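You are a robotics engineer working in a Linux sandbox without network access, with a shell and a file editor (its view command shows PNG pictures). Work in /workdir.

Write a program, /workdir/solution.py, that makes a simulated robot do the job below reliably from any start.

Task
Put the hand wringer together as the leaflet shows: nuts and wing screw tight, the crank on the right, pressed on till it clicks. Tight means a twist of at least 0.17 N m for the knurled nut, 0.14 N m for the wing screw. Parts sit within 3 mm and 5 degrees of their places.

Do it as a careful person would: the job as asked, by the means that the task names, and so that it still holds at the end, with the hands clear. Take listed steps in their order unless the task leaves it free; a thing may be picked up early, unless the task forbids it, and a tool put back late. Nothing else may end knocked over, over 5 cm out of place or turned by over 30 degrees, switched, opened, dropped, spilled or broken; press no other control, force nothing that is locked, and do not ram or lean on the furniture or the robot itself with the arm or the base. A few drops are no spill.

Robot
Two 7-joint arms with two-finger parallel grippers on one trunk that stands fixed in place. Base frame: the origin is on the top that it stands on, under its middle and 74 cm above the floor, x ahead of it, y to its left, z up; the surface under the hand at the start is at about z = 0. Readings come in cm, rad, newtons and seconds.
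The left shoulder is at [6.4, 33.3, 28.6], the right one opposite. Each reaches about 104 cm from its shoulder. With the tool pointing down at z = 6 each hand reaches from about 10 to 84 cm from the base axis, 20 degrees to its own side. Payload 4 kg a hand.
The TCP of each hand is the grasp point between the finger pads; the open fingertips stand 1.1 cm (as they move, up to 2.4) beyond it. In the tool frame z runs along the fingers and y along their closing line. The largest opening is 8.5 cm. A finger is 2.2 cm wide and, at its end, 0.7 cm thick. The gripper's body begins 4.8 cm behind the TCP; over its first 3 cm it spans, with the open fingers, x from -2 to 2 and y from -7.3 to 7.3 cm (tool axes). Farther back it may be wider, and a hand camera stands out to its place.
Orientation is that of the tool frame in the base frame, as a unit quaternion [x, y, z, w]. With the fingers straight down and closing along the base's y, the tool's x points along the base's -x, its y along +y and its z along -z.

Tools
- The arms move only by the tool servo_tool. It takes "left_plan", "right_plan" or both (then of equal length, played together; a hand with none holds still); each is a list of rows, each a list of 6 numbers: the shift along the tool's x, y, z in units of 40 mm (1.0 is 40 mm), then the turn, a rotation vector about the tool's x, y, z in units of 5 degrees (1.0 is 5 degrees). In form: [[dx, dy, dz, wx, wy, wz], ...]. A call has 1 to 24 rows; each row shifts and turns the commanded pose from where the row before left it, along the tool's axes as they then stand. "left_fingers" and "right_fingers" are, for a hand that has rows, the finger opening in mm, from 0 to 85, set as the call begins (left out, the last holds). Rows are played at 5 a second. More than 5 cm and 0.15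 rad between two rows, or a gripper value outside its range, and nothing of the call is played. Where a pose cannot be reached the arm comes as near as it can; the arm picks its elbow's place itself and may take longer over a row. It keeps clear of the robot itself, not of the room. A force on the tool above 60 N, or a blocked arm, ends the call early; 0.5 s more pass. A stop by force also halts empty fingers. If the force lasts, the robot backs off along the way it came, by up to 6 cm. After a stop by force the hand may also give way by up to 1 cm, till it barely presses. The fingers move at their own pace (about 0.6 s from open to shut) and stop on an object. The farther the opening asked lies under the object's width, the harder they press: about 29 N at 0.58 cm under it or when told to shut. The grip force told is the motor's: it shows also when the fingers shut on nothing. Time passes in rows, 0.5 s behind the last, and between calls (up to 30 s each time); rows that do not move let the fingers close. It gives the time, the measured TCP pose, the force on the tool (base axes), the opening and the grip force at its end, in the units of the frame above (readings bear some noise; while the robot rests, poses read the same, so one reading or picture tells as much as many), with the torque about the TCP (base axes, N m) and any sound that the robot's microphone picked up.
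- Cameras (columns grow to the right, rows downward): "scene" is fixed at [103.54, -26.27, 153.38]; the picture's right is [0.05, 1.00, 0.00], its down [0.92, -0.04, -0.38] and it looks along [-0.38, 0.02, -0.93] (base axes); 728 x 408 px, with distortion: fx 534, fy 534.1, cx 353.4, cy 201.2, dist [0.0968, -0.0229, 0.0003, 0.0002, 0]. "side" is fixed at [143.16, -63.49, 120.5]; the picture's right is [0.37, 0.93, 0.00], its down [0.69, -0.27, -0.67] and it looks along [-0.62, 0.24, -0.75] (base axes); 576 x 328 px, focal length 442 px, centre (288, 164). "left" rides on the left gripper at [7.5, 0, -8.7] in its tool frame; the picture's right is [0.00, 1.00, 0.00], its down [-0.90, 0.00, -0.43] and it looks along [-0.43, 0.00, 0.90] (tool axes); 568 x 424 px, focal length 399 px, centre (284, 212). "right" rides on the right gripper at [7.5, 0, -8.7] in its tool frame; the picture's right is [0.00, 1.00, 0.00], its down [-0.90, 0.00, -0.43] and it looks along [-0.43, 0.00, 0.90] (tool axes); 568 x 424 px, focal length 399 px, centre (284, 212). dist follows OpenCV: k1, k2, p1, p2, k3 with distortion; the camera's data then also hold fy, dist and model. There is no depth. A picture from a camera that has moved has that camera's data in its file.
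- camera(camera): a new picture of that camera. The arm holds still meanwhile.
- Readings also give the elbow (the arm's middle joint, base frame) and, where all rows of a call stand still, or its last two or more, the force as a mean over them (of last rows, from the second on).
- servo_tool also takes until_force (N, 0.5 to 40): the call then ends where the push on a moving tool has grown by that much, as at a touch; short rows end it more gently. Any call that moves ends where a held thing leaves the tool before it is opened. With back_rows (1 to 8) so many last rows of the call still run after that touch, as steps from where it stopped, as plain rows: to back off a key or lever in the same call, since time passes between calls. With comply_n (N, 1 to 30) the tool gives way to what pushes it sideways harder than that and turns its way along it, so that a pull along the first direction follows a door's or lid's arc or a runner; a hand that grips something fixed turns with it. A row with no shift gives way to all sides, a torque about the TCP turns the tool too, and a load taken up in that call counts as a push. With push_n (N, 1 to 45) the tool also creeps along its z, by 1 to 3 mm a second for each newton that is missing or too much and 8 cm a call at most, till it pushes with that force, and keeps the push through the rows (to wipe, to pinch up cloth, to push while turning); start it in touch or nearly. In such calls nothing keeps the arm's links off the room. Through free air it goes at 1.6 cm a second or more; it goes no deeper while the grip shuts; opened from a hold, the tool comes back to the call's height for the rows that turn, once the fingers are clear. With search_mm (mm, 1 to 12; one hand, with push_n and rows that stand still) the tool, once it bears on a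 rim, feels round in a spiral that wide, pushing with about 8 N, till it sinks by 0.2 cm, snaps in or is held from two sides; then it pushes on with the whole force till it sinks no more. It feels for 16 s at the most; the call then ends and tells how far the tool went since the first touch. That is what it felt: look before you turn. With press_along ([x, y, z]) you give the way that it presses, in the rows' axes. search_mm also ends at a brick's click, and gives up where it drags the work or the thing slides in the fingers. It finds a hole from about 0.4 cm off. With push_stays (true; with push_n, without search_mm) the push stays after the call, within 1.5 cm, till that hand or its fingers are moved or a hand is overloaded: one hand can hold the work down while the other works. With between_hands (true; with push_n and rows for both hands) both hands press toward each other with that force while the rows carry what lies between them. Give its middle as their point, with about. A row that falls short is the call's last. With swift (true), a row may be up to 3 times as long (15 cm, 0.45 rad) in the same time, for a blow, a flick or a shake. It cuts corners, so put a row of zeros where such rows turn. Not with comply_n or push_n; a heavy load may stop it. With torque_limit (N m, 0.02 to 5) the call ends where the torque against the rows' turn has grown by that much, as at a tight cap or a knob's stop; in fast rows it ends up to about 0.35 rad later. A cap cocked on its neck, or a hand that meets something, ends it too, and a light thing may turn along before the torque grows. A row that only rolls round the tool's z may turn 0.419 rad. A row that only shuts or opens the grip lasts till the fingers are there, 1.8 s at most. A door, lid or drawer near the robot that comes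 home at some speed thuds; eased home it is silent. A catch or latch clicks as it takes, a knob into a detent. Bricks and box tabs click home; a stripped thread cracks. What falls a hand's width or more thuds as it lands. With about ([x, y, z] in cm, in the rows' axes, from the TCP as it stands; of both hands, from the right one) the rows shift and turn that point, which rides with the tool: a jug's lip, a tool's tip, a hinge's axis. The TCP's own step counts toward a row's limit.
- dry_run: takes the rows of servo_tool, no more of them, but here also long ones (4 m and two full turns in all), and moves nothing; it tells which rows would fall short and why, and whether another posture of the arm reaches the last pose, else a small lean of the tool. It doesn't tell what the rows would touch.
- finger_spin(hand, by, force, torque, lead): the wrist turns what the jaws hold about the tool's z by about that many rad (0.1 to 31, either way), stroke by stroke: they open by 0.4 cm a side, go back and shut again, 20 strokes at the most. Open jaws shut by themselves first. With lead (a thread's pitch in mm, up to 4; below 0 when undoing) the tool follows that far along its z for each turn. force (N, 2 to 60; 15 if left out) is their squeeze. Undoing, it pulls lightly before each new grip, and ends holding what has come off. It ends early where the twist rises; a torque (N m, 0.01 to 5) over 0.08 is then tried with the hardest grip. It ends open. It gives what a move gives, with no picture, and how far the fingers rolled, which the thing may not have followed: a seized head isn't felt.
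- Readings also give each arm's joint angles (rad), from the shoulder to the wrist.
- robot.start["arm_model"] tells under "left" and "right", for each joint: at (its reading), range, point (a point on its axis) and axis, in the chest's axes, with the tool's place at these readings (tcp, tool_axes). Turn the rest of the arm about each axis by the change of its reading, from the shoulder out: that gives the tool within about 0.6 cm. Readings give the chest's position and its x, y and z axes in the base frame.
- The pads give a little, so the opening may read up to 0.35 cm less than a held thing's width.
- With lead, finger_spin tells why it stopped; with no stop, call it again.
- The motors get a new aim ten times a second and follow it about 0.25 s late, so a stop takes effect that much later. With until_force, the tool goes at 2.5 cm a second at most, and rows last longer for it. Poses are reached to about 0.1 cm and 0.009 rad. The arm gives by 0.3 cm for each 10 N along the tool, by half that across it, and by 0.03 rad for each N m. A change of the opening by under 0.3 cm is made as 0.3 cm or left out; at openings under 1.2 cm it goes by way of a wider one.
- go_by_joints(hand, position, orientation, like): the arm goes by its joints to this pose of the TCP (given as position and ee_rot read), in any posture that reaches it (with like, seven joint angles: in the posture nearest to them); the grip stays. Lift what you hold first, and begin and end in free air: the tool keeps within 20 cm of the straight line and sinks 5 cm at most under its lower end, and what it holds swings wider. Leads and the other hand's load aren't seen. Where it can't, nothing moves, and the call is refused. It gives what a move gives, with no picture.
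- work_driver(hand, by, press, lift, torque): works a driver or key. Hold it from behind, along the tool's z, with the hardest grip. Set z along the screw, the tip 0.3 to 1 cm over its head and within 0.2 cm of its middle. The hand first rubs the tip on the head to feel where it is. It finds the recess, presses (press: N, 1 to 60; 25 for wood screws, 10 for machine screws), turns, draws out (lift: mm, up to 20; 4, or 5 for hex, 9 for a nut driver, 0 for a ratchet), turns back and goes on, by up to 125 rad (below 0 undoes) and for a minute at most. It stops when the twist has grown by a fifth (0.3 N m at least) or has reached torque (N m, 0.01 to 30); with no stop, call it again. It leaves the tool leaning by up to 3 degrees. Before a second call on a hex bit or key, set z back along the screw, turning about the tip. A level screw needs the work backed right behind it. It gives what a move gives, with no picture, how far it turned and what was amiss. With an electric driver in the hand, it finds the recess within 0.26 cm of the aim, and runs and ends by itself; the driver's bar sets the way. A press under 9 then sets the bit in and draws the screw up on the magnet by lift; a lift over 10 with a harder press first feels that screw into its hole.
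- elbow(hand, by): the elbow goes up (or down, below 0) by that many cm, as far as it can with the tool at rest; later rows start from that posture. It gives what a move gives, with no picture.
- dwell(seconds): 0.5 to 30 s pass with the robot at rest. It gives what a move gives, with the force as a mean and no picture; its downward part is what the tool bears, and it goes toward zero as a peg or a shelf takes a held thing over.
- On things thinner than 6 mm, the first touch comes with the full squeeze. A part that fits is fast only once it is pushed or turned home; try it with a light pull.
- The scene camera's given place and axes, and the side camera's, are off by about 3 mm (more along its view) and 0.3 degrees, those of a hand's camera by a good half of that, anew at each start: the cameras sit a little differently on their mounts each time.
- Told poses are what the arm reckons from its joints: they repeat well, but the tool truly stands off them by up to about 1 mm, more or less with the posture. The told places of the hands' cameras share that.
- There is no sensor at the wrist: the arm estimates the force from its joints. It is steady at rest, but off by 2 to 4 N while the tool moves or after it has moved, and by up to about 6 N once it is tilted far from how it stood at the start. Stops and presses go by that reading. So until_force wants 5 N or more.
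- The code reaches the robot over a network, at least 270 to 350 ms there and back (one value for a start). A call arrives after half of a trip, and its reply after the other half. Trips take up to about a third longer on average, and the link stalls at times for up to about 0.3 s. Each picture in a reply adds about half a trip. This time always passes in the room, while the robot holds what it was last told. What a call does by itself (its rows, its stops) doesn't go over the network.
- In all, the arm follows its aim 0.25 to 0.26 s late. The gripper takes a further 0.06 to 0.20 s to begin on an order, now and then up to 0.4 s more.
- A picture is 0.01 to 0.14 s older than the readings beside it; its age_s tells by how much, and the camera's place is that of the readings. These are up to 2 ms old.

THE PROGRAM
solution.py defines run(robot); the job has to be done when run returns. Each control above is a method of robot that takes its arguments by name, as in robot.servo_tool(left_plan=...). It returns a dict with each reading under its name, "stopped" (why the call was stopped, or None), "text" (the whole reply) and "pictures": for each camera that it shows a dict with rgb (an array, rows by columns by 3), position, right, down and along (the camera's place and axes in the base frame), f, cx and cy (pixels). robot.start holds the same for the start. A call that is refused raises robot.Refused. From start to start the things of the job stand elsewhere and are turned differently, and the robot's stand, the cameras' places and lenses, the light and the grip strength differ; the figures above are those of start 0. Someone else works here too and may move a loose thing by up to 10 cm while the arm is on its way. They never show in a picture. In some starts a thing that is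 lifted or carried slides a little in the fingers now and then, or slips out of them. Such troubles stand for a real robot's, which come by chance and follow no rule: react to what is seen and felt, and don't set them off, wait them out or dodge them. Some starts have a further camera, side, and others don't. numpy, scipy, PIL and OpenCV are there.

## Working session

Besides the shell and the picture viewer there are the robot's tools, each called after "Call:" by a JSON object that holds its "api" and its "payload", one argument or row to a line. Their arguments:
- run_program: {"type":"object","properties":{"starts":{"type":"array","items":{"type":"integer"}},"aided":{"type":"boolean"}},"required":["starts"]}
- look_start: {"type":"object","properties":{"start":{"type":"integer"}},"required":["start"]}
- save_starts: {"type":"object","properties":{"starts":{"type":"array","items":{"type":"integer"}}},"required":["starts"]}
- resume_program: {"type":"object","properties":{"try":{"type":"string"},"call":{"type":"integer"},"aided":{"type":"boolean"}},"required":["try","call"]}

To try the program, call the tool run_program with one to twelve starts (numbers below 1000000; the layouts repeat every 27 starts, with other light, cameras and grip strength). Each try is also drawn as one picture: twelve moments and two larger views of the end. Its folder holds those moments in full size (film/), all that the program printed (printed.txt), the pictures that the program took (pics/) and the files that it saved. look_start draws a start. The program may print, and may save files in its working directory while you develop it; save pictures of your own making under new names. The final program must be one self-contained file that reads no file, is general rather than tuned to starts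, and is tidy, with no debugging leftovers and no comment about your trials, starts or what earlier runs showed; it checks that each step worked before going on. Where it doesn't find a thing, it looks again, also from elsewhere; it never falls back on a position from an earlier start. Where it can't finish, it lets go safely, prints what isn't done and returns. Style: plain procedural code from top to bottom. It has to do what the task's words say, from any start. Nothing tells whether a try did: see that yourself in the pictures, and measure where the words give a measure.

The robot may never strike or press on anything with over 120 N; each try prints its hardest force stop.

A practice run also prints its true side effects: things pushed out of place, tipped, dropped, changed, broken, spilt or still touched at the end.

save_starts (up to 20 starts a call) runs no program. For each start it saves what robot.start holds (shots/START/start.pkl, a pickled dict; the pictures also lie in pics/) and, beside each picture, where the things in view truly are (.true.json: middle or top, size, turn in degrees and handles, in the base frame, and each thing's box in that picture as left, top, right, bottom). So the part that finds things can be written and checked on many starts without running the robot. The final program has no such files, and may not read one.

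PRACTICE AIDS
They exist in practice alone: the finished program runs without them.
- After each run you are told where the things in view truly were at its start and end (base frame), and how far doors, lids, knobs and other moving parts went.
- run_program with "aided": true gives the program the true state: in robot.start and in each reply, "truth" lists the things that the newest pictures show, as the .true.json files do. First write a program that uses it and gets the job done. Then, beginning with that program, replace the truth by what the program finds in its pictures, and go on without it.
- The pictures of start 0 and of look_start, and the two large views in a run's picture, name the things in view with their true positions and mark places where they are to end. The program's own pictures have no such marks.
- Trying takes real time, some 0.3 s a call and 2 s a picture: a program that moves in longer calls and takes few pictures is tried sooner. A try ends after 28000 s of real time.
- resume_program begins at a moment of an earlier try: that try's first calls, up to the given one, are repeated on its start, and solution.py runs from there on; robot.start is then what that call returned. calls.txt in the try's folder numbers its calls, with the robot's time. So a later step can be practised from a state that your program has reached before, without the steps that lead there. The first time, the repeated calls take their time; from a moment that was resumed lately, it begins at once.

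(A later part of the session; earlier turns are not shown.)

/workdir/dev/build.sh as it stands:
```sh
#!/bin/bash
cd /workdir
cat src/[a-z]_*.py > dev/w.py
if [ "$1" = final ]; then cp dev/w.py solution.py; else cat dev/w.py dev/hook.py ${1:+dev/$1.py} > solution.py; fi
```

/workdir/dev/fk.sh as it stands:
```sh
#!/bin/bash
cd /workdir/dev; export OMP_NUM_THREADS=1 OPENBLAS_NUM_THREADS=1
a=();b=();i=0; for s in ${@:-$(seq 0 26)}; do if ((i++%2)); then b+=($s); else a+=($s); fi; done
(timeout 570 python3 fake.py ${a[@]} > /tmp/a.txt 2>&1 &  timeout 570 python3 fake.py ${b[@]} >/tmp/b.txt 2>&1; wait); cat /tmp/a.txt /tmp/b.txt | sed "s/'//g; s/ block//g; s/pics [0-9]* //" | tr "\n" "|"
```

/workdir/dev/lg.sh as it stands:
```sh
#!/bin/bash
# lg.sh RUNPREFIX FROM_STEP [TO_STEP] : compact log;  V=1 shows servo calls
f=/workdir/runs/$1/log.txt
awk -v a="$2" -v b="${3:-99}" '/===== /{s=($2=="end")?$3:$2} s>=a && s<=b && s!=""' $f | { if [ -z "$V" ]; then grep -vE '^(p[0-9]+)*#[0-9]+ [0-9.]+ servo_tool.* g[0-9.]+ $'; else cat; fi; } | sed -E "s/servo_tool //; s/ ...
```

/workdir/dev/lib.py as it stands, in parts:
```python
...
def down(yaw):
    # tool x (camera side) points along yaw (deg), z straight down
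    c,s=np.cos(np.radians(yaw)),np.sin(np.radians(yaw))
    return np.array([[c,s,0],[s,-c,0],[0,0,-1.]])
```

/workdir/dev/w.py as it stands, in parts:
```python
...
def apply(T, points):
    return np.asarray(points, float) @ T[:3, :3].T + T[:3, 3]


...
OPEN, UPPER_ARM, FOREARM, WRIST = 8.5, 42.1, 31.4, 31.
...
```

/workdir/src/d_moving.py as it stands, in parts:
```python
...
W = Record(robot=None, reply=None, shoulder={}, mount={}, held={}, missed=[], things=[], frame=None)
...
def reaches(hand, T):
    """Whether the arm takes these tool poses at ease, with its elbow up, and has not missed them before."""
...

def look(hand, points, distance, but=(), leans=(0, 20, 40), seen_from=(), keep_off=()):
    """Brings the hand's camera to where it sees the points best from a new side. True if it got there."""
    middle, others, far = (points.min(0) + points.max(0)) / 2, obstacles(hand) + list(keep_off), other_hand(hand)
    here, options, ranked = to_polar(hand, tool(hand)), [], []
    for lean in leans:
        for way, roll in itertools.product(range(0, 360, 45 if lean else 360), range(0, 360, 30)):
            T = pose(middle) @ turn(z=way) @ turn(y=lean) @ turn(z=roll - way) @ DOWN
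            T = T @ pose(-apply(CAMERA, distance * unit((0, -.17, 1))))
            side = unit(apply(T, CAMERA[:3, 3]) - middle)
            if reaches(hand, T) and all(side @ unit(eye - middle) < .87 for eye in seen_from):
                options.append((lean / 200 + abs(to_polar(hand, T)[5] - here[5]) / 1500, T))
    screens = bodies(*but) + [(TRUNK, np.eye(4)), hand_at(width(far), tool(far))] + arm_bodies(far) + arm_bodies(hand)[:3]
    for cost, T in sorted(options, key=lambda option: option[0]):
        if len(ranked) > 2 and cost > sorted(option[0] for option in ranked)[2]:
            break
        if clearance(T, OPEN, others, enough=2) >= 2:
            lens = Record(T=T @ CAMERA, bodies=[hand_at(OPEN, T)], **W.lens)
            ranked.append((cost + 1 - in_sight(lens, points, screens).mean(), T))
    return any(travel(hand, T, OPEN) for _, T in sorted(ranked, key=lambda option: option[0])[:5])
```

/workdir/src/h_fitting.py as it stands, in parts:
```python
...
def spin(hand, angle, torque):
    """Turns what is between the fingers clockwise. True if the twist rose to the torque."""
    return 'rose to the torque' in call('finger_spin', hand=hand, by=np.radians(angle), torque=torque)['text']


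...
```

```bash
cd /workdir && python3 - <<'E'
p='src/d_moving.py';s=open(p).read()
s=s.replace('''def look(hand,''','''def crossed(hand, T):
    """Whether the arm would lie across the other one at this tool pose, as seen from above."""
    lines = [np.linspace((W.shoulder[which], wrist), (wrist, end[:3, 3]), 9).reshape(-1, 3)[:, :2]
             for which, end in ((hand, T), (other_hand(hand), tool(other_hand(hand)))) for wrist in [apply(end, (0, 0, -WRIST))]]
    return np.linalg.norm(lines[0][::2, None] - lines[1], axis=2).min() < 13


def look(hand,''')
s=s.replace("if reaches(hand, T) and all(side","if reaches(hand, T) and not crossed(hand, T) and all(side")
open(p,'w').write(s)
E
dev/build.sh x_a && dev/fk.sh 9 18 19 0 3 14; cd dev; V=1 D=1 python3 fake.py 9 | grep "entry\|fails\|plan" | cut -c1-150 | sed 's/00000000*[0-9]*//g; s/99999999*[0-9]*//g' | tail -14
```

```text
9 ok sim 923 cpu 17 []|19 ok sim 973 cpu 17 [r:pressure]|3 ok sim 978 cpu 17 [r:pressure]|18 ok sim 960 cpu 17 [r:pressure]|0 ok sim 968 cpu 14 [r:bearing]|14 ok sim 1019 cpu 34 [r:bearing, r:pressure]|plan top bar right 0.0 [-27.4  -23.38   2.58] [180.   0. 178.]
  entry 3. hover 3.3 ['right', 'left']
plan knurled nut left 3.0 [29.24 19.2   2.55] [180. -36.  98.]
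  entry 1.2 hover 1.5 ['left', 'right']
plan knurled nut right 0.0 [ 41.33 -11.93   2.89] [180.   0. -65.]
  entry 1.2 hover 1.5 ['right', 'left']
plan wing screw left 2.0 [40.24  6.88  6.32] [180.  24. 180.]
  entry 1.2 hover 1.5 ['left', 'right']
plan feed board right 0.0 [-35.74  -4.15   2.31] [ 180.    0. -175.]
  entry 1.2 hover 1.5 ['right', 'left']
plan feed board right 0.0 [-29.95   6.17   2.31] [-180.    0. -179.]
  entry 1.2 hover 1.5 ['right', 'left']
plan crank left 2.833333333333333 [29.01 -8.97  2.9 ] [-180.     22.     94.01]
  entry 1.8 hover 2.1 ['left', 'right']
```

```bash
cd /workdir && sed -i "s/by=np.radians(angle), torque=torque)/by=np.radians(angle), torque=torque, lead=1.2)/" src/h_fitting.py && dev/build.sh x_a && echo '{}' > dev/cfg.json && git add -A >/dev/null && git commit -qm "new handling"
```

```text
bash: git: command not found
```

Call:
{"api": "run_program", "payload": {
  "starts": [20,4,2,9,1,5,6,8,10,12],
  "aided": true
}}

```text
start 20: the program ran to its end; ended at 289 s after 148 calls; force stops 0; side effects: none; picture: runs/018_start20/film.png
truly, at the start (base frame, cm): drip pan middle [29.4, 9.5, 0.8], turned 126.0 degrees; bearing block middle [23.7, -33.6, 2.8], turned 164.0 degrees; bearing block middle [17.3, -24.5, 2.8], turned 144.0 degrees; long roller middle [67.3, -40.2, 2.2], turned -135.0 degrees; short roller middle [42.6, -15.4, 2.2], turned -135.0 degrees; pressure block middle [25.3, -18.4, 1.5], turned 114.0 degrees; pressure block middle [16.3, -12.4, 1.5], turned 103.0 degrees; coil spring middle [13.1, -5.3, 1.1], turned 101.0 degrees; coil spring middle [4.6, -14.2, 1.1], turned 149.0 degrees; pressure bar middle [55.7, -14.9, 0.8], turned 136.0 degrees; thrust pad middle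 [27.5, -11.5, 0.5], turned 159.0 degrees; top bar middle [78.6, -37.0, 1.0], turned 136.0 degrees; feed board middle [66.3, -50.6, 0.6], turned 143.0 degrees; feed board middle [59.8, -57.5, 0.6], turned 131.0 degrees; knurled nut middle [6.8, -23.1, 0.8], turned 106.0 degrees; knurled nut middle [15.9, 3.8, 0.8], turned 127.0 degrees
truly, at the end (base frame, cm): drip pan middle [39.5, -31.0, 6.3], turned -45.0 degrees; bearing block middle [23.7, -33.6, 2.8], turned 164.0 degrees; bearing block middle [48.8, -40.3, 10.7], turned 135.0 degrees; long roller middle [67.3, -40.2, 2.2], turned -135.0 degrees; short roller middle [42.6, -15.4, 2.2], turned -135.0 degrees; pressure block middle [25.3, -18.4, 1.5], turned 114.0 degrees; pressure block middle [16.3, -12.4, 1.5], turned 103.0 degrees; coil spring middle [13.1, -5.3, 1.1], turned 101.0 degrees; coil spring middle [4.6, -14.2, 1.1], turned 149.0 degrees; pressure bar middle [55.7, -14.9, 0.8], turned 136.0 degrees; thrust pad middle [27.5, -11.5, 0.5], turned 159.0 degrees; top bar middle [78.6, -37.0, 1.0], turned 136.0 degrees; feed board middle [66.3, -50.6, 0.6], turned 143.0 degrees; feed board middle [59.8, -57.5, 0.6], turned 131.0 degrees; knurled nut middle [6.8, -23.1, 0.8], turned 106.0 degrees; knurled nut middle [15.9, 3.8, 0.8], turned 127.0 degrees
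1 Stuck('the bearing block is nowhere to be seen')

start 4: the program ran to its end; ended at 1608 s after 659 calls; force stops 0; side effects: none; picture: runs/018_start4/film.png
truly, at the start (base frame, cm): drip pan middle [36.5, 5.5, 0.8], turned 138.0 degrees; bearing block middle [20.7, -24.8, 2.8], turned 124.0 degrees; bearing block middle [13.1, -27.1, 2.8], turned 122.0 degrees; long roller middle [67.3, -40.2, 2.2], turned -135.0 degrees; short roller middle [42.6, -15.4, 2.2], turned -135.0 degrees; pressure block middle [23.9, -17.7, 1.5], turned 116.0 degrees; pressure block middle [15.7, -12.3, 1.5], turned 129.0 degrees; coil spring middle [19.0, -20.3, 1.1], turned 166.0 degrees; coil spring middle [12.0, -16.6, 1.1], turned 149.0 degrees; pressure bar middle [55.6, -17.8, 0.8], turned 141.0 degrees; thrust pad middle [31.9, -11.6, 0.5], turned 115.0 degrees; top bar middle [78.8, -40.1, 1.0], turned 133.0 degrees; feed board middle [65.2, -47.7, 0.6], turned 134.0 degrees; feed board middle [44.3, -57.6, 0.6], turned 139.0 degrees; knurled nut middle [5.2, -24.4, 0.8], turned 150.0 degrees; knurled nut middle [20.2, 6.2, 0.8], turned 105.0 degrees
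truly, at the end (base frame, cm): drip pan middle [39.6, -31.0, 6.3], turned -45.0 degrees; bearing block middle [30.4, -21.9, 10.7], turned 135.0 degrees; bearing block middle [48.8, -40.3, 10.7], turned 135.0 degrees; long roller middle [38.8, -30.3, 9.7], turned -135.0 degrees; short roller middle [39.6, -31.1, 13.3], turned -135.0 degrees; pressure block middle [30.4, -21.9, 15.2], turned 135.0 degrees; pressure block middle [48.8, -40.3, 15.2], turned 135.0 degrees; pressure bar middle [39.6, -31.1, 18.5], turned 135.0 degrees; thrust pad middle [39.7, -31.0, 19.2], turned 129.0 degrees; top bar middle [39.6, -31.1, 21.5], turned 135.0 degrees; feed board middle [65.2, -47.7, 0.6], turned 134.0 degrees; feed board middle [44.3, -57.6, 0.6], turned 139.0 degrees; knurled nut middle [28.8, -23.5, 22.5], turned -85.0 degrees; knurled nut middle [50.4, -38.7, 22.5], turned 34.0 degrees; wing screw middle [39.6, -31.1, 23.1], turned -119.0 degrees; crank handle middle [24.0, -2.0, 1.0], turned -166.0 degrees
14 Stuck('the wing screw is nowhere to be seen')

start 2: the program ran to its end; ended at 336 s after 199 calls; force stops 0; side effects: none; picture: runs/018_start2/film.png
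truly, at the start (base frame, cm): drip pan middle [30.6, 6.8, 0.8], turned 136.0 degrees; bearing block middle [19.5, -36.6, 2.8], turned 109.0 degrees; bearing block middle [16.1, -19.8, 2.8], turned 135.0 degrees; long roller middle [67.3, -40.2, 2.2], turned -135.0 degrees; short roller middle [42.6, -15.4, 2.2], turned -135.0 degrees; pressure block middle [27.0, -16.7, 1.5], turned 132.0 degrees; pressure block middle [19.8, -15.4, 1.5], turned 144.0 degrees; coil spring middle [11.3, -8.4, 1.1], turned 103.0 degrees; coil spring middle [15.5, -5.0, 1.1], turned 172.0 degrees; pressure bar middle [55.1, -11.1, 0.8], turned 135.0 degrees; thrust pad middle [27.9, -9.4, 0.5], turned 114.0 degrees; top bar middle [78.8, -38.6, 1.0], turned 134.0 degrees; feed board middle [68.9, -52.3, 0.6], turned 137.0 degrees; feed board middle [54.2, -54.3, 0.6], turned 147.0 degrees; knurled nut middle [7.5, -13.6, 0.8], turned 159.0 degrees; knurled nut middle [18.2, 5.7, 0.8], turned 157.0 degrees
truly, at the end (base frame, cm): drip pan middle [39.5, -31.1, 6.3], turned -44.0 degrees; bearing block middle [27.4, -37.5, 1.8], turned 140.0 degrees; bearing block middle [16.1, -19.8, 2.8], turned 135.0 degrees; long roller middle [67.3, -40.2, 2.2], turned -135.0 degrees; short roller middle [42.6, -15.4, 2.2], turned -135.0 degrees; pressure block middle [27.0, -16.7, 1.5], turned 132.0 degrees; pressure block middle [19.8, -15.4, 1.5], turned 144.0 degrees; coil spring middle [11.3, -8.4, 1.1], turned 103.0 degrees; coil spring middle [15.5, -5.0, 1.1], turned 172.0 degrees; pressure bar middle [55.1, -11.1, 0.8], turned 135.0 degrees; thrust pad middle [27.9, -9.4, 0.5], turned 114.0 degrees; top bar middle [78.8, -38.6, 1.0], turned 134.0 degrees; feed board middle [68.9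, -52.3, 0.6], turned 137.0 degrees; feed board middle [54.2, -54.3, 0.6], turned 147.0 degrees; knurled nut middle [7.5, -13.6, 0.8], turned 159.0 degrees; knurled nut middle [18.2, 5.7, 0.8], turned 157.0 degrees
1 Stuck(Mishap('the fingers did not close on the bearing block'))

start 9: the program ran to its end; ended at 768 s after 381 calls; force stops 0; side effects: none; picture: runs/018_start9/film.png
truly, at the start (base frame, cm): drip pan middle [30.0, 8.1, 0.8], turned 129.0 degrees; bearing block middle [22.2, -31.4, 2.8], turned 132.0 degrees; bearing block middle [10.0, -21.3, 2.8], turned 142.0 degrees; long roller middle [67.3, -40.2, 2.2], turned -135.0 degrees; short roller middle [42.6, -15.4, 2.2], turned -135.0 degrees; pressure block middle [17.8, -19.1, 1.5], turned 134.0 degrees; pressure block middle [18.5, -10.8, 1.5], turned 130.0 degrees; coil spring middle [12.8, -14.0, 1.1], turned 141.0 degrees; coil spring middle [10.0, -4.6, 1.1], turned 109.0 degrees; pressure bar middle [52.8, -11.0, 0.8], turned 142.0 degrees; thrust pad middle [25.7, -12.5, 0.5], turned 140.0 degrees; top bar middle [75.5, -34.0, 1.0], turned 133.0 degrees; feed board middle [67.8, -53.5, 0.6], turned 140.0 degrees; feed board middle [56.4, -56.7, 0.6], turned 136.0 degrees; knurled nut middle [4.7, -24.9, 0.8], turned 113.0 degrees; knurled nut middle [18.8, 6.5, 0.8], turned 160.0 degrees
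truly, at the end (base frame, cm): drip pan middle [39.7, -31.0, 6.3], turned -45.0 degrees; bearing block middle [30.4, -22.0, 10.7], turned 135.0 degrees; bearing block middle [48.8, -40.3, 10.7], turned 135.0 degrees; long roller middle [38.8, -30.4, 9.7], turned -135.0 degrees; short roller middle [39.6, -31.1, 13.3], turned -135.0 degrees; pressure block middle [48.8, -40.3, 15.3], turned 135.0 degrees; pressure block middle [30.4, -22.0, 15.3], turned 135.0 degrees; coil spring middle [12.8, -14.0, 1.1], turned 141.0 degrees; coil spring middle [12.1, -5.1, 0.8], turned 77.0 degrees; pressure bar middle [52.8, -11.0, 0.8], turned 142.0 degrees; thrust pad middle [25.7, -12.5, 0.5], turned 140.0 degrees; top bar middle [75.5, -34.0, 1.0], turned 133.0 degrees; feed board middle [67.8, -53.5, 0.6], turned 140.0 degrees; feed board middle [56.4, -56.7, 0.6], turned 136.0 degrees; knurled nut middle [4.7, -24.9, 0.8], turned 113.0 degrees; knurled nut middle [18.8, 6.5, 0.8], turned 160.0 degrees
7 Stuck('the spring is nowhere to be seen')

start 1: the program ran to its end; ended at 369 s after 195 calls; force stops 0; side effects: none; picture: runs/018_start1/film.png
truly, at the start (base frame, cm): drip pan middle [31.7, 6.0, 0.8], turned 134.0 degrees; bearing block middle [21.5, -35.5, 2.8], turned 162.0 degrees; bearing block middle [15.3, -23.5, 2.8], turned 133.0 degrees; long roller middle [67.3, -40.2, 2.2], turned -135.0 degrees; short roller middle [42.6, -15.4, 2.2], turned -135.0 degrees; pressure block middle [22.1, -18.4, 1.5], turned 108.0 degrees; pressure block middle [13.3, -11.6, 1.5], turned 121.0 degrees; coil spring middle [18.3, 1.7, 1.1], turned 131.0 degrees; coil spring middle [7.0, -18.2, 1.1], turned 154.0 degrees; pressure bar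 middle [51.7, -12.5, 0.8], turned 135.0 degrees; thrust pad middle [29.1, -10.5, 0.5], turned 120.0 degrees; top bar middle [76.4, -36.2, 1.0], turned 138.0 degrees; feed board middle [63.9, -51.3, 0.6], turned 134.0 degrees; feed board middle [54.5, -53.3, 0.6], turned 135.0 degrees; knurled nut middle [4.2, -20.9, 0.8], turned 138.0 degrees; knurled nut middle [20.1, 6.3, 0.8], turned 164.0 degrees
truly, at the end (base frame, cm): drip pan middle [39.6, -31.1, 6.3], turned -44.0 degrees; bearing block middle [48.8, -40.3, 10.7], turned -45.0 degrees; bearing block middle [15.9, -32.3, 2.8], turned 138.0 degrees; long roller middle [67.3, -40.2, 2.2], turned -135.0 degrees; short roller middle [42.6, -15.4, 2.2], turned -135.0 degrees; pressure block middle [22.1, -18.4, 1.5], turned 108.0 degrees; pressure block middle [13.3, -11.6, 1.5], turned 121.0 degrees; coil spring middle [18.3, 1.7, 1.1], turned 131.0 degrees; coil spring middle [7.0, -18.2, 1.1], turned 154.0 degrees; pressure bar middle [51.7, -12.5, 0.8], turned 135.0 degrees; thrust pad middle [29.1, -10.5, 0.5], turned 120.0 degrees; top bar middle [76.4, -36.2, 1.0], turned 138.0 degrees; feed board middle [63.9, -51.3, 0.6], turned 134.0 degrees; feed board middle [54.5, -53.3, 0.6], turned 135.0 degrees; knurled nut middle [4.2, -20.9, 0.8], turned 138.0 degrees; knurled nut middle [20.1, 6.3, 0.8], turned 164.0 degrees
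1 Stuck('the bearing block is nowhere to be seen')

start 5: the program ran to its end; ended at 307 s after 148 calls; force stops 0; side effects: wr bearing0 on the floor; picture: runs/018_start5/film.png
truly, at the start (base frame, cm): drip pan middle [33.8, 7.2, 0.8], turned 135.0 degrees; bearing block middle [23.9, -31.9, 2.8], turned 166.0 degrees; bearing block middle [18.1, -29.5, 2.8], turned 119.0 degrees; long roller middle [67.3, -40.2, 2.2], turned -135.0 degrees; short roller middle [42.6, -15.4, 2.2], turned -135.0 degrees; pressure block middle [18.5, -18.9, 1.5], turned 159.0 degrees; pressure block middle [22.3, -13.8, 1.5], turned 148.0 degrees; coil spring middle [8.9, -11.3, 1.1], turned 135.0 degrees; coil spring middle [18.6, 3.7, 1.1], turned 148.0 degrees; pressure bar middle [56.6, -16.2, 0.8], turned 135.0 degrees; thrust pad middle [27.7, -9.6, 0.5], turned 146.0 degrees; top bar middle [78.7, -38.1, 1.0], turned 140.0 degrees; feed board middle [68.7, -53.8, 0.6], turned 140.0 degrees; feed board middle [58.8, -61.4, 0.6], turned 123.0 degrees; knurled nut middle [12.6, -24.1, 0.8], turned 103.0 degrees; knurled nut middle [11.1, 3.2, 0.8], turned 129.0 degrees
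truly, at the end (base frame, cm): drip pan middle [39.7, -31.1, 6.3], turned -45.0 degrees; bearing block middle [7.6, -7.7, -71.2], turned 73.0 degrees; bearing block middle [18.1, -29.5, 2.8], turned 119.0 degrees; long roller middle [67.3, -40.2, 2.2], turned -135.0 degrees; short roller middle [42.6, -15.4, 2.2], turned -135.0 degrees; pressure block middle [18.5, -18.9, 1.5], turned 159.0 degrees; pressure block middle [22.3, -13.8, 1.5], turned 148.0 degrees; coil spring middle [8.9, -11.3, 1.1], turned 135.0 degrees; coil spring middle [18.6, 3.7, 1.1], turned 148.0 degrees; pressure bar middle [56.6, -16.2, 0.8], turned 135.0 degrees; thrust pad middle [27.7, -9.6, 0.5], turned 146.0 degrees; top bar middle [78.7, -38.1, 1.0], turned 140.0 degrees; feed board middle [68.7, -53.8, 0.6], turned 140.0 degrees; feed board middle [58.8, -61.4, 0.6], turned 123.0 degrees; knurled nut middle [12.6, -24.1, 0.8], turned 103.0 degrees; knurled nut middle [11.1, 3.2, 0.8], turned 129.0 degrees
1 Stuck('the bearing block is nowhere to be seen')

start 6: the program ran to its end; ended at 152 s after 65 calls; force stops 0; side effects: none; picture: runs/018_start6/film.png
truly, at the start (base frame, cm): drip pan middle [29.2, 7.7, 0.8], turned 135.0 degrees; bearing block middle [18.3, -36.9, 2.8], turned 115.0 degrees; bearing block middle [16.6, -21.9, 2.8], turned 151.0 degrees; long roller middle [67.3, -40.2, 2.2], turned -135.0 degrees; short roller middle [42.6, -15.4, 2.2], turned -135.0 degrees; pressure block middle [24.3, -20.2, 1.5], turned 146.0 degrees; pressure block middle [19.0, -12.8, 1.5], turned 139.0 degrees; coil spring middle [13.8, -11.6, 1.1], turned 132.0 degrees; coil spring middle [11.6, -8.7, 1.1], turned 165.0 degrees; pressure bar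 middle [53.1, -12.9, 0.8], turned 133.0 degrees; thrust pad middle [28.1, -16.8, 0.5], turned 129.0 degrees; top bar middle [74.3, -37.0, 1.0], turned 135.0 degrees; feed board middle [66.7, -52.2, 0.6], turned 126.0 degrees; feed board middle [59.0, -58.5, 0.6], turned 136.0 degrees; knurled nut middle [5.2, -23.2, 0.8], turned 168.0 degrees; knurled nut middle [19.5, 1.0, 0.8], turned 148.0 degrees
truly, at the end (base frame, cm): drip pan middle [29.2, 7.7, 0.8], turned 135.0 degrees; bearing block middle [18.3, -36.9, 2.8], turned 115.0 degrees; bearing block middle [16.6, -21.9, 2.8], turned 151.0 degrees; long roller middle [67.3, -40.2, 2.2], turned -135.0 degrees; short roller middle [42.6, -15.4, 2.2], turned -135.0 degrees; pressure block middle [24.3, -20.2, 1.5], turned 146.0 degrees; pressure block middle [19.0, -12.8, 1.5], turned 139.0 degrees; coil spring middle [13.8, -11.6, 1.1], turned 132.0 degrees; coil spring middle [11.6, -8.7, 1.1], turned 165.0 degrees; pressure bar middle [53.1, -12.9, 0.8], turned 133.0 degrees; thrust pad middle [28.1, -16.8, 0.5], turned 129.0 degrees; top bar middle [74.3, -37.0, 1.0], turned 135.0 degrees; feed board middle [66.7, -52.2, 0.6], turned 126.0 degrees; feed board middle [59.0, -58.5, 0.6], turned 136.0 degrees; knurled nut middle [5.2, -23.2, 0.8], turned 168.0 degrees; knurled nut middle [19.5, 1.0, 0.8], turned 148.0 degrees
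None Stuck('not found: knurled nut')

start 8: the program ran to its end; ended at 310 s after 157 calls; force stops 0; side effects: none; picture: runs/018_start8/film.png
truly, at the start (base frame, cm): drip pan middle [31.3, 7.4, 0.8], turned 133.0 degrees; bearing block middle [14.0, -25.6, 2.8], turned 136.0 degrees; bearing block middle [13.3, -16.0, 2.8], turned 175.0 degrees; long roller middle [67.3, -40.2, 2.2], turned -135.0 degrees; short roller middle [42.6, -15.4, 2.2], turned -135.0 degrees; pressure block middle [19.7, -21.3, 1.5], turned 111.0 degrees; pressure block middle [18.1, -11.0, 1.5], turned 107.0 degrees; coil spring middle [23.3, -13.3, 1.1], turned 113.0 degrees; coil spring middle [1.1, -8.0, 1.1], turned 118.0 degrees; pressure bar middle [51.9, -11.0, 0.8], turned 141.0 degrees; thrust pad middle [25.8, -9.1, 0.5], turned 137.0 degrees; top bar middle [79.4, -40.1, 1.0], turned 127.0 degrees; feed board middle [61.2, -46.6, 0.6], turned 137.0 degrees; feed board middle [53.4, -62.1, 0.6], turned 125.0 degrees; knurled nut middle [9.2, -21.4, 0.8], turned 112.0 degrees; knurled nut middle [17.1, 7.7, 0.8], turned 117.0 degrees
truly, at the end (base frame, cm): drip pan middle [39.7, -31.0, 6.3], turned -45.0 degrees; bearing block middle [14.0, -25.6, 2.8], turned 136.0 degrees; bearing block middle [48.8, -40.3, 10.7], turned 135.0 degrees; long roller middle [67.3, -40.2, 2.2], turned -135.0 degrees; short roller middle [42.6, -15.4, 2.2], turned -135.0 degrees; pressure block middle [19.7, -21.3, 1.5], turned 111.0 degrees; pressure block middle [18.1, -11.0, 1.5], turned 107.0 degrees; coil spring middle [23.3, -13.3, 1.1], turned 113.0 degrees; coil spring middle [1.1, -8.0, 1.1], turned 118.0 degrees; pressure bar middle [51.9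, -11.0, 0.8], turned 141.0 degrees; thrust pad middle [25.8, -9.1, 0.5], turned 137.0 degrees; top bar middle [79.4, -40.1, 1.0], turned 127.0 degrees; feed board middle [61.2, -46.6, 0.6], turned 137.0 degrees; feed board middle [53.4, -62.1, 0.6], turned 125.0 degrees; knurled nut middle [9.2, -21.4, 0.8], turned 112.0 degrees; knurled nut middle [17.1, 7.7, 0.8], turned 117.0 degrees
1 Stuck('the bearing block is nowhere to be seen')

start 10: the program ran to its end; ended at 125 s after 55 calls; force stops 0; side effects: none; picture: runs/018_start10/film.png
truly, at the start (base frame, cm): drip pan middle [30.8, 9.0, 0.8], turned 143.0 degrees; bearing block middle [18.2, -23.4, 2.8], turned 155.0 degrees; bearing block middle [9.1, -20.7, 2.8], turned 144.0 degrees; long roller middle [67.3, -40.2, 2.2], turned -135.0 degrees; short roller middle [42.6, -15.4, 2.2], turned -135.0 degrees; pressure block middle [25.3, -31.3, 1.5], turned 121.0 degrees; pressure block middle [22.7, -15.1, 1.5], turned 121.0 degrees; coil spring middle [18.8, -11.9, 1.1], turned 124.0 degrees; coil spring middle [12.6, 2.8, 1.1], turned 102.0 degrees; pressure bar middle [52.8, -13.5, 0.8], turned 127.0 degrees; thrust pad middle [26.8, -17.9, 0.5], turned 137.0 degrees; top bar middle [76.7, -34.2, 1.0], turned 136.0 degrees; feed board middle [62.4, -49.0, 0.6], turned 139.0 degrees; feed board middle [57.2, -56.2, 0.6], turned 132.0 degrees; knurled nut middle [7.8, -14.1, 0.8], turned 122.0 degrees; knurled nut middle [18.3, 8.7, 0.8], turned 116.0 degrees
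truly, at the end (base frame, cm): drip pan middle [30.8, 9.0, 0.8], turned 143.0 degrees; bearing block middle [18.2, -23.4, 2.8], turned 155.0 degrees; bearing block middle [9.1, -20.7, 2.8], turned 144.0 degrees; long roller middle [67.3, -40.2, 2.2], turned -135.0 degrees; short roller middle [42.6, -15.4, 2.2], turned -135.0 degrees; pressure block middle [25.3, -31.3, 1.5], turned 121.0 degrees; pressure block middle [22.7, -15.1, 1.5], turned 121.0 degrees; coil spring middle [18.8, -11.9, 1.1], turned 124.0 degrees; coil spring middle [12.6, 2.8, 1.1], turned 102.0 degrees; pressure bar middle [52.8, -13.5, 0.8], turned 127.0 degrees; thrust pad middle [26.8, -17.9, 0.5], turned 137.0 degrees; top bar middle [76.7, -34.2, 1.0], turned 136.0 degrees; feed board middle [62.4, -49.0, 0.6], turned 139.0 degrees; feed board middle [57.2, -56.2, 0.6], turned 132.0 degrees; knurled nut middle [7.8, -14.1, 0.8], turned 122.0 degrees; knurled nut middle [18.3, 8.7, 0.8], turned 116.0 degrees
None Stuck('not found: wing screw')

start 12: the program ran to its end; ended at 138 s after 61 calls; force stops 0; side effects: none; picture: runs/018_start12/film.png
truly, at the start (base frame, cm): drip pan middle [34.8, 4.7, 0.8], turned 144.0 degrees; bearing block middle [20.3, -35.6, 2.8], turned 126.0 degrees; bearing block middle [12.1, -25.8, 2.8], turned 149.0 degrees; long roller middle [67.3, -40.2, 2.2], turned -135.0 degrees; short roller middle [42.6, -15.4, 2.2], turned -135.0 degrees; pressure block middle [20.1, -18.4, 1.5], turned 148.0 degrees; pressure block middle [19.3, -25.3, 1.5], turned 135.0 degrees; coil spring middle [12.7, -18.1, 1.1], turned 107.0 degrees; coil spring middle [15.0, -7.7, 1.1], turned 120.0 degrees; pressure bar middle [54.1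, -15.9, 0.8], turned 127.0 degrees; thrust pad middle [29.3, -10.7, 0.5], turned 126.0 degrees; top bar middle [77.6, -39.6, 1.0], turned 137.0 degrees; feed board middle [65.2, -49.7, 0.6], turned 127.0 degrees; feed board middle [59.6, -57.4, 0.6], turned 131.0 degrees; knurled nut middle [9.7, -13.2, 0.8], turned 102.0 degrees; knurled nut middle [19.5, 10.2, 0.8], turned 164.0 degrees
truly, at the end (base frame, cm): drip pan middle [34.8, 4.7, 0.8], turned 144.0 degrees; bearing block middle [20.3, -35.6, 2.8], turned 126.0 degrees; bearing block middle [12.1, -25.8, 2.8], turned 149.0 degrees; long roller middle [67.3, -40.2, 2.2], turned -135.0 degrees; short roller middle [42.6, -15.4, 2.2], turned -135.0 degrees; pressure block middle [20.1, -18.4, 1.5], turned 148.0 degrees; pressure block middle [19.3, -25.3, 1.5], turned 135.0 degrees; coil spring middle [12.7, -18.1, 1.1], turned 107.0 degrees; coil spring middle [15.0, -7.7, 1.1], turned 120.0 degrees; pressure bar middle [54.1, -15.9, 0.8], turned 127.0 degrees; thrust pad middle [29.3, -10.7, 0.5], turned 126.0 degrees; top bar middle [77.6, -39.6, 1.0], turned 137.0 degrees; feed board middle [65.2, -49.7, 0.6], turned 127.0 degrees; feed board middle [59.6, -57.4, 0.6], turned 131.0 degrees; knurled nut middle [9.7, -13.2, 0.8], turned 102.0 degrees; knurled nut middle [19.5, 10.2, 0.8], turned 164.0 degrees
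None Stuck('not found: knurled nut')
```

```bash
cd /workdir
dev/lg.sh 018_start4 0 13 | grep -v "on frame\|check\|^ entry" | sed -E 's/^(p[0-9]+)+//; s/ yaw.*//; s/pressure |knurled | block//' | awk '/TRUE/{t=$0; next} /sits|stop /{if(t)print t; t=""} {print}' | cut -c1-130 | head -150
```

```text
===== 0 drip pan call 33 clock 60.2 cpu 37 wall 194
plan drip pan right 0.0 [28.26 -23.43 2.31] [179.96 0.09 1.99]
 in hand 1 0.7 0.7 [-0.01 -0.01 2.16]
 in hand 2 0.53 0.63 [-0.15 0.22 -4.36]
 error [0.19 -0.04 0.18 -0.22 -4.51 0.13] 0.67
 in hand 2 0.72 0.72 [0.03 -0.07 0.22]
 error [-0. 0.09 -0.18 -0.13 0.3 -0.36] 0.14
 in hand 2 0.73 0.73 [-0. -0.02 -0.13]
 error [0.01 -0.05 0.01 -0.13 0.18 0.16] 0.08
#61 147.2 {right: 6, until_force: 7} [-0.02 -0.15 8.35] [179.78 -1.8 179.79] F[-0.1, -0.3, 0.1] w5.8 g32.7 stopped in row 6 (right
#62 148.5 {right: 2, until_force: 7} [-0.05 -0.17 8.31] [-179.69 -2.19 -179.97] F[-0.4, 0.0, 2.7] w5.8 g33.3 stopped in row 2 (rig
 TRUE drip pan [0.04 -0.15 7.77] off [-0.02 -0.01 0.2 ] tilt 2
 stop 0.0 short 0.56
 in hand 2 0.59 0.71 [0.03 -0.17 2.29]
 error [-0.02 -0. -0.07 0.06 2.06 -0.02] 0.23
 in hand 2 0.73 0.73 [-0.01 0.07 -1.33]
 error [0.04 0.06 -0.06 -0.09 -1.35 -0.06] 0.21
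 in hand 2 0.73 0.73 [-0.05 0.03 -0.43]
 error [0.04 -0.01 0.06 -0.19 -0.31 -0.23] 0.09
#73 163.2 {right: 5, until_force: 7} [-0.05 -0.1 7.85] [179.72 -1.07 179.79] F[-0.4, 0.9, -0.8] w5.8 g32.3 stopped in row 5 (right
 TRUE drip pan [0.11 -0.08 7.57] off [0.08 -0. 0.01] tilt 1
 stop 0.0 short 0.18
 sits drip pan 0.86 0.82 short 0.61 [0.01 -0.1 5.48] [-0.44 -0.02 -179.83]
===== 1 bearing call 77 clock 166.8 cpu 41 wall 325
relay bearing left 1.0 [21.57 15.58 6.62] [179.94 11.93 -103.73]
 in hand 1 0.85 0.85 [-0.05 -0. 0.01]
#92 196.8 {left: 8, until_force: 5} [41. -3.4 6.58] [179.75 12.08 -89.88] F[1.7, 0.5, 0.5] w2.92 g32.9 stopped in row 8 (left hand
 put down [41. -3. 0.] [0. 0. 0.] 0.23
plan bearing right 0.0 [41. -3. 6.71] [-180. 0. -90.]
 in hand 2 0.9 0.9 [0. 0. 0.14]
 error [0.04 -0.1 0.1 -0.12 0.18 0.1 ] 0.12
 in hand 2 0.93 0.93 [0.01 -0.02 0.16]
 error [0.05 0.06 -0.07 0.36 -0.19 0.11] 0.11
 TRUE bearing [-13.03 -0.06 24.19] off [0. 0.03 -0.03] tilt 0
 stop 3.45 short 0.08
 sits bearing 0.73 0.68 short 0.75 [-12.99 -0.03 7.87] [0.1 0.06 -0.08]
 TRUE bearing [17.86 8.88 2.74] off [-0.14 -0.16 -0.01] tilt 0
 sits bearing 0.7 0.73 short 0.67 [-13. 0.02 7.87] [0.24 0.13 0.1 ]
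 TRUE bearing [17.86 8.88 2.74] off [-0.14 -0.16 -0.01] tilt 0
 sits bearing 0.77 0.72 short 0.68 [-13. -0.03 7.88] [0. 0.07 0.35]
===== 2 bearing call 128 clock 268.7 cpu 45 wall 456
plan bearing left 0.0 [18. 9.04 6.64] [-179.95 0.05 79.51]
 in hand 2 0.83 0.83 [-0.05 0.02 0.43]
 error [0.23 0.24 0.04 -0.26 -0.23 -0.49] 0.38
 in hand 2 0.89 0.89 [0.02 -0.07 0.06]
 error [0.11 -0.02 -0.08 0.1 0.1 0.03] 0.13
 in hand 2 0.91 0.91 [0.02 -0.01 -0.21]
 error [-0.08 0. -0.01 0.34 0.09 -0.01] 0.1
 TRUE bearing [13.14 0.07 24.06] off [-0.11 -0.12 0. ] tilt 0
 stop 3.6 short 0.16
 sits bearing 0.8 0.68 short 0.7 [13. -0.01 7.87] [0.12 -0.1 0.22]
===== 3 long roller call 158 clock 325.3 cpu 48 wall 534
plan long roller right 0.0 [-27.02 -13.19 3.41] [-179.95 -0.08 179.97]
 in hand 2 0.73 0.73 [0.05 0.07 -0.62]
 error [0.14 -0.04 0.01 -0.02 0.82 -0.03] 0.23
 in hand 2 0.71 0.71 [0.08 0.05 -0.13]
 error [0.04 -0.04 0.07 -0.38 -0.2 -0.01] 0.1
 TRUE long roller [1.04 -0. 16.07] off [-0.07 0.02 0.12] tilt 91
 stop 0.0 short 0.07
 sits long roller 0.91 0.75 short 0.62 [0.08 -0.08 9.76] [0. -0.1 0. ]
===== 4 short roller call 183 clock 374.8 cpu 51 wall 595
plan short roller right 1.0 [9.34 -13.15 3.32] [-179.95 -12.26 -179.68]
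 in hand 2 0.82 0.82 [0.01 0.06 -0.36]
 error [0.06 -0.15 0.06 0.11 -0.01 -0.16] 0.18
 in hand 2 0.84 0.84 [0.07 0.07 -0.08]
 error [0.14 -0.07 -0.07 0.01 0.23 0.38] 0.2
 in hand 2 0.86 0.86 [0.02 -0.03 -0.23]
 error [0.01 0. 0.04 0.01 0.36 -0.03] 0.05
 TRUE short roller [0.12 -0.07 16.07] off [0.04 -0.03 0.14] tilt 90
 stop 0.0 short 0.1
 sits short roller 0.89 0.79 short 0.65 [-0.01 -0. 13.28] [-0.01 -0.04 0.05]
===== 5 block call 210 clock 421.8 cpu 54 wall 653
plan block right 1.0 [30.33 3.31 2.72] [179.94 11.94 -96.13]
 in hand 2 0.85 0.85 [0.02 -0.11 0.01]
 error [0.01 0.06 -0.09 -0.14 0.14 0.38] 0.08
 in hand 2 0.85 0.85 [0.07 -0.03 0.01]
 error [-0.01 0.01 -0.02 -0.04 0.15 -0.17] 0.02
 TRUE block [-12.96 0.01 22.69] off [0.01 0.04 -0.11] tilt 0
 stop 1.8 short 0.1
 sits block 0.81 0.6 short 0.53 [-13.01 -0.03 13.79] [0.24 -0.04 0.05]
===== 6 block call 238 clock 482.7 cpu 56 wall 731
plan block left 1.0 [20.92 2.04 2.75] [-179.96 12.07 70.89]
 in hand 2 0.89 0.89 [-0.01 -0.02 0.03]
 error [0.38 0.17 -0.05 0.21 -0.16 0.31] 0.44
 in hand 2 0.89 0.89 [-0.04 -0.01 -0.01]
 error [-0.02 -0.04 -0.01 -0.34 0.29 0.15] 0.07
 TRUE block [13.07 -0.01 22.66] off [-0.11 -0.17 -0.01] tilt 1
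 stop 1.8 short 0.05
 sits block 0.79 0.57 short 0.5 [13.01 -0.03 13.77] [0.18 -0.04 -0.09]
===== 7 spring call 266 clock 540.2 cpu 62 wall 810
plan spring right 2.0 [30.03 8.58 3.19] [179.91 23.97 -71.17]
 in hand 2 0.71 0.71 [0.04 -0.1 0.01]
 error [-0.01 0.19 0.06 -0.24 0.11 0.02] 0.2
#286 589.2 {right: 8, until_force: 7} [-12.92 -0.69 21.43] [179.36 24.02 -90.24] F[-0.2, -0.8, 3.8] w1.76 g41.8 stopped in row 8 (
#287 590.6 {right: 2, until_force: 7} [-12.92 -0.68 21.42] [179.79 23.74 -90.04] F[-0.8, 0.8, 4.1] w1.76 g41.7 stopped in row 2 (r
#288 591.9 {right: 9, until_force: 7} [-12.91 -0.68 21.41] [179.68 23.78 -90.06] F[-0.5, -1.1, 4.2] w1.76 g41.8 stopped in row 3 (
#289 593.2 {right: 9, until_force: 7} [-12.91 -0.68 21.41] [179.68 23.78 -90.06] F[-1.0, 0.7, 4.1] w1.76 g41.4 stopped in row 3 (r
 TRUE spring [-13.1 0.15 22.19] off [-0.04 0.06 0.02] tilt 0
 stop 0.0 short 2.65
 in hand 2 0.79 0.79 [0. 0.02 -0.01]
 error [-0.12 -0.14 0.03 -0.04 -0.17 -0.09] 0.19
#294 600.2 {right: 8, until_force: 7} [-12.92 -0.68 21.4 ] [179.73 23.89 -90.05] F[-0.9, 1.4, 3.4] w1.76 g41.7 stopped in row 8 (r
#295 601.6 {right: 2, until_force: 7} [-12.92 -0.68 21.4 ] [179.84 23.84 -90.03] F[-1.2, 1.1, 3.3] w1.76 g41.4 stopped in row 2 (r
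#296 603.0 {right: 9, until_force: 7} [-12.92 -0.68 21.4 ] [179.79 23.74 -90.04] F[-1.3, 1.0, 3.1] w1.76 g41.7 stopped in row 3 (r
#297 604.3 {right: 9, until_force: 7} [-12.92 -0.67 21.39] [179.79 23.74 -90.04] F[-1.5, 1.2, 2.8] w1.76 g42.0 stopped in row 3 (r
 TRUE spring [-13.03 -0.2 22.19] off [-0.01 0.13 -0.11] tilt 0
 stop 0.0 short 2.62
 in hand 2 0.78 0.78 [0.02 0. -0. ]
 error [-0.17 0.06 -0.04 0.04 -0.25 0.02] 0.19
#302 611.3 {right: 8, until_force: 7} [-12.89 -0.69 21.41] [179.37 24.04 -90.19] F[-0.6, -0.3, 2.3] w1.76 g41.4 stopped in row 8 (
#303 612.8 {right: 2, until_force: 7} [-12.9 -0.68 21.41] [179.67 24.05 -90.02] F[-0.6, -0.6, 2.5] w1.76 g42.1 stopped in row 2 (r
#304 614.1 {right: 9, until_force: 7} [-12.9 -0.68 21.4 ] [179.67 24.05 -90.02] F[-0.8, -0.5, 2.5] w1.76 g41.8 stopped in row 3 (r
#305 615.5 {right: 9, until_force: 7} [-12.9 -0.68 21.4 ] [179.67 24.05 -90.02] F[-0.8, -0.5, 2.6] w1.76 g41.9 stopped in row 3 (r
 TRUE spring [-13.03 -0.06 22.29] off [0.01 0.1 -0.04] tilt 0
 stop 0.0 short 2.65
 in hand 2 0.69 0.82 [-0.04 -0.08 -1.87]
 error [0.22 -0.16 -0.04 1.48 -1.35 -0.06] 0.33
#310 622.3 {right: 8, until_force: 7} [-13.16 -0.61 21.34] [179.8 21.59 -89.95] F[-2.0, 2.4, 2.6] w1.76 g41.5 stopped in row 8 (ri
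#311 623.7 {right: 2, until_force: 7} [-13.16 -0.63 21.34] [-179.93 22.25 -89.96] F[-2.0, 2.0, 2.8] w1.76 g42.1 stopped in row 2 (
#312 625.1 {right: 9, until_force: 7} [-13.16 -0.63 21.34] [-179.86 22.1 -89.95] F[-2.1, 2.0, 2.5] w1.76 g42.2 stopped in row 3 (r
#313 626.5 {right: 9, until_force: 7} [-13.16 -0.63 21.33] [-179.86 22.1 -89.95] F[-2.3, 2.0, 2.5] w1.76 g41.6 stopped in row 3 (r
 TRUE spring [-12.89 -0.06 22.19] off [-0.06 0.13 -0.06] tilt 0
 stop 0.0 short 2.63
 in hand 2 0.71 0.71 [0.02 0.02 -0. ]
 error [-0.04 -0.05 0.05 0.04 -0.24 0.04] 0.07
#317 632.1 {right: 8, until_force: 7} [-13.05 -0.63 21.34] [179.7 22. -90.08] F[-1.1, 0.2, 1.9] w1.76 g41.7 stopped in row 8 (righ
#318 633.6 {right: 2, until_force: 7} [-13.04 -0.63 21.34] [179.76 21.85 -90.06] F[-1.0, 0.0, 1.8] w1.76 g41.8 stopped in row 2 (r
#319 635.0 {right: 9, until_force: 7} [-13.04 -0.63 21.34] [179.76 21.85 -90.06] F[-1.2, 0.1, 1.9] w1.76 g42.0 stopped in row 3 (r
#320 636.4 {right: 9, until_force: 7} [-13.04 -0.63 21.34] [179.59 22.04 -90.1 ] F[-1.1, 0.7, 2.2] w1.76 g41.8 stopped in row 3 (r
 TRUE spring [-13.03 0.08 22.09] off [-0.03 0.15 -0.2 ] tilt 2
 stop 0.0 short 2.6
 in hand 2 0.81 0.81 [-0. -0.01 0. ]
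 error [0.14 0.24 -0.03 0.3 -0.22 -0.14] 0.29
#325 643.3 {right: 8, until_force: 7} [-13.08 -0.69 21.47] [-179.98 22.14 -89.97] F[-4.0, 0.0, 2.0] w1.76 g41.6 stopped in row 8 (
#326 644.7 {right: 2, until_force: 7} [-13.04 -0.64 21.39] [179.85 22.33 -90. ] F[-4.5, -0.6, 1.5] w1.76 g42.1 stopped in row 2 (r
#327 646.1 {right: 9, until_force: 7} [-13.04 -0.63 21.37] [179.94 22.3 -90.09] F[-4.6, -0.6, 2.6] w1.76 g42.0 stopped in row 3 (r
#328 647.4 {right: 9, until_force: 7} [-13.04 -0.63 21.36] [179.85 22.33 -90. ] F[-4.7, -0.5, 2.4] w1.76 g42.3 stopped in row 3 (r
 TRUE spring [-12.96 0.15 22.19] off [0.02 0.14 -0.17] tilt 2
 stop 0.0 short 2.61
MISHAP the spring does not go in
 in hand 1 0.7 0.7 [-0.05 -0. -0.01]
#338 672.6 {right: 8, until_force: 5} [22.66 -23.63 3.27] [-179.75 22.5 134.95] F[-1.2, 0.8, 1.3] w1.76 g42.2 stopped in row 8 (ri
#339 674.0 {right: 3, until_force: 5} [22.54 -23.64 3.29] [179.8 21.83 135.19] F[-2.6, 0.5, -0.4] w1.76 g42.2 stopped in row 3 (ri
 put down [23. -24. 0.] [0. 0. 75.] 0.45
plan spring right 0.0 [23. -24. 3.42] [-180. 0. -90.]
 in hand 2 0.86 0.86 [-0.03 -0.01 -0. ]
 error [-0.14 0.02 -0.15 -0.09 0.31 -0.02] 0.15
 in hand 2 0.71 0.84 [0.15 0.02 -4.67]
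 error [-0.01 -0.05 -0.01 -1.3 4.91 -0.04] 0.2
 in hand 2 0.81 0.81 [-0.03 -0.02 -0. ]
```

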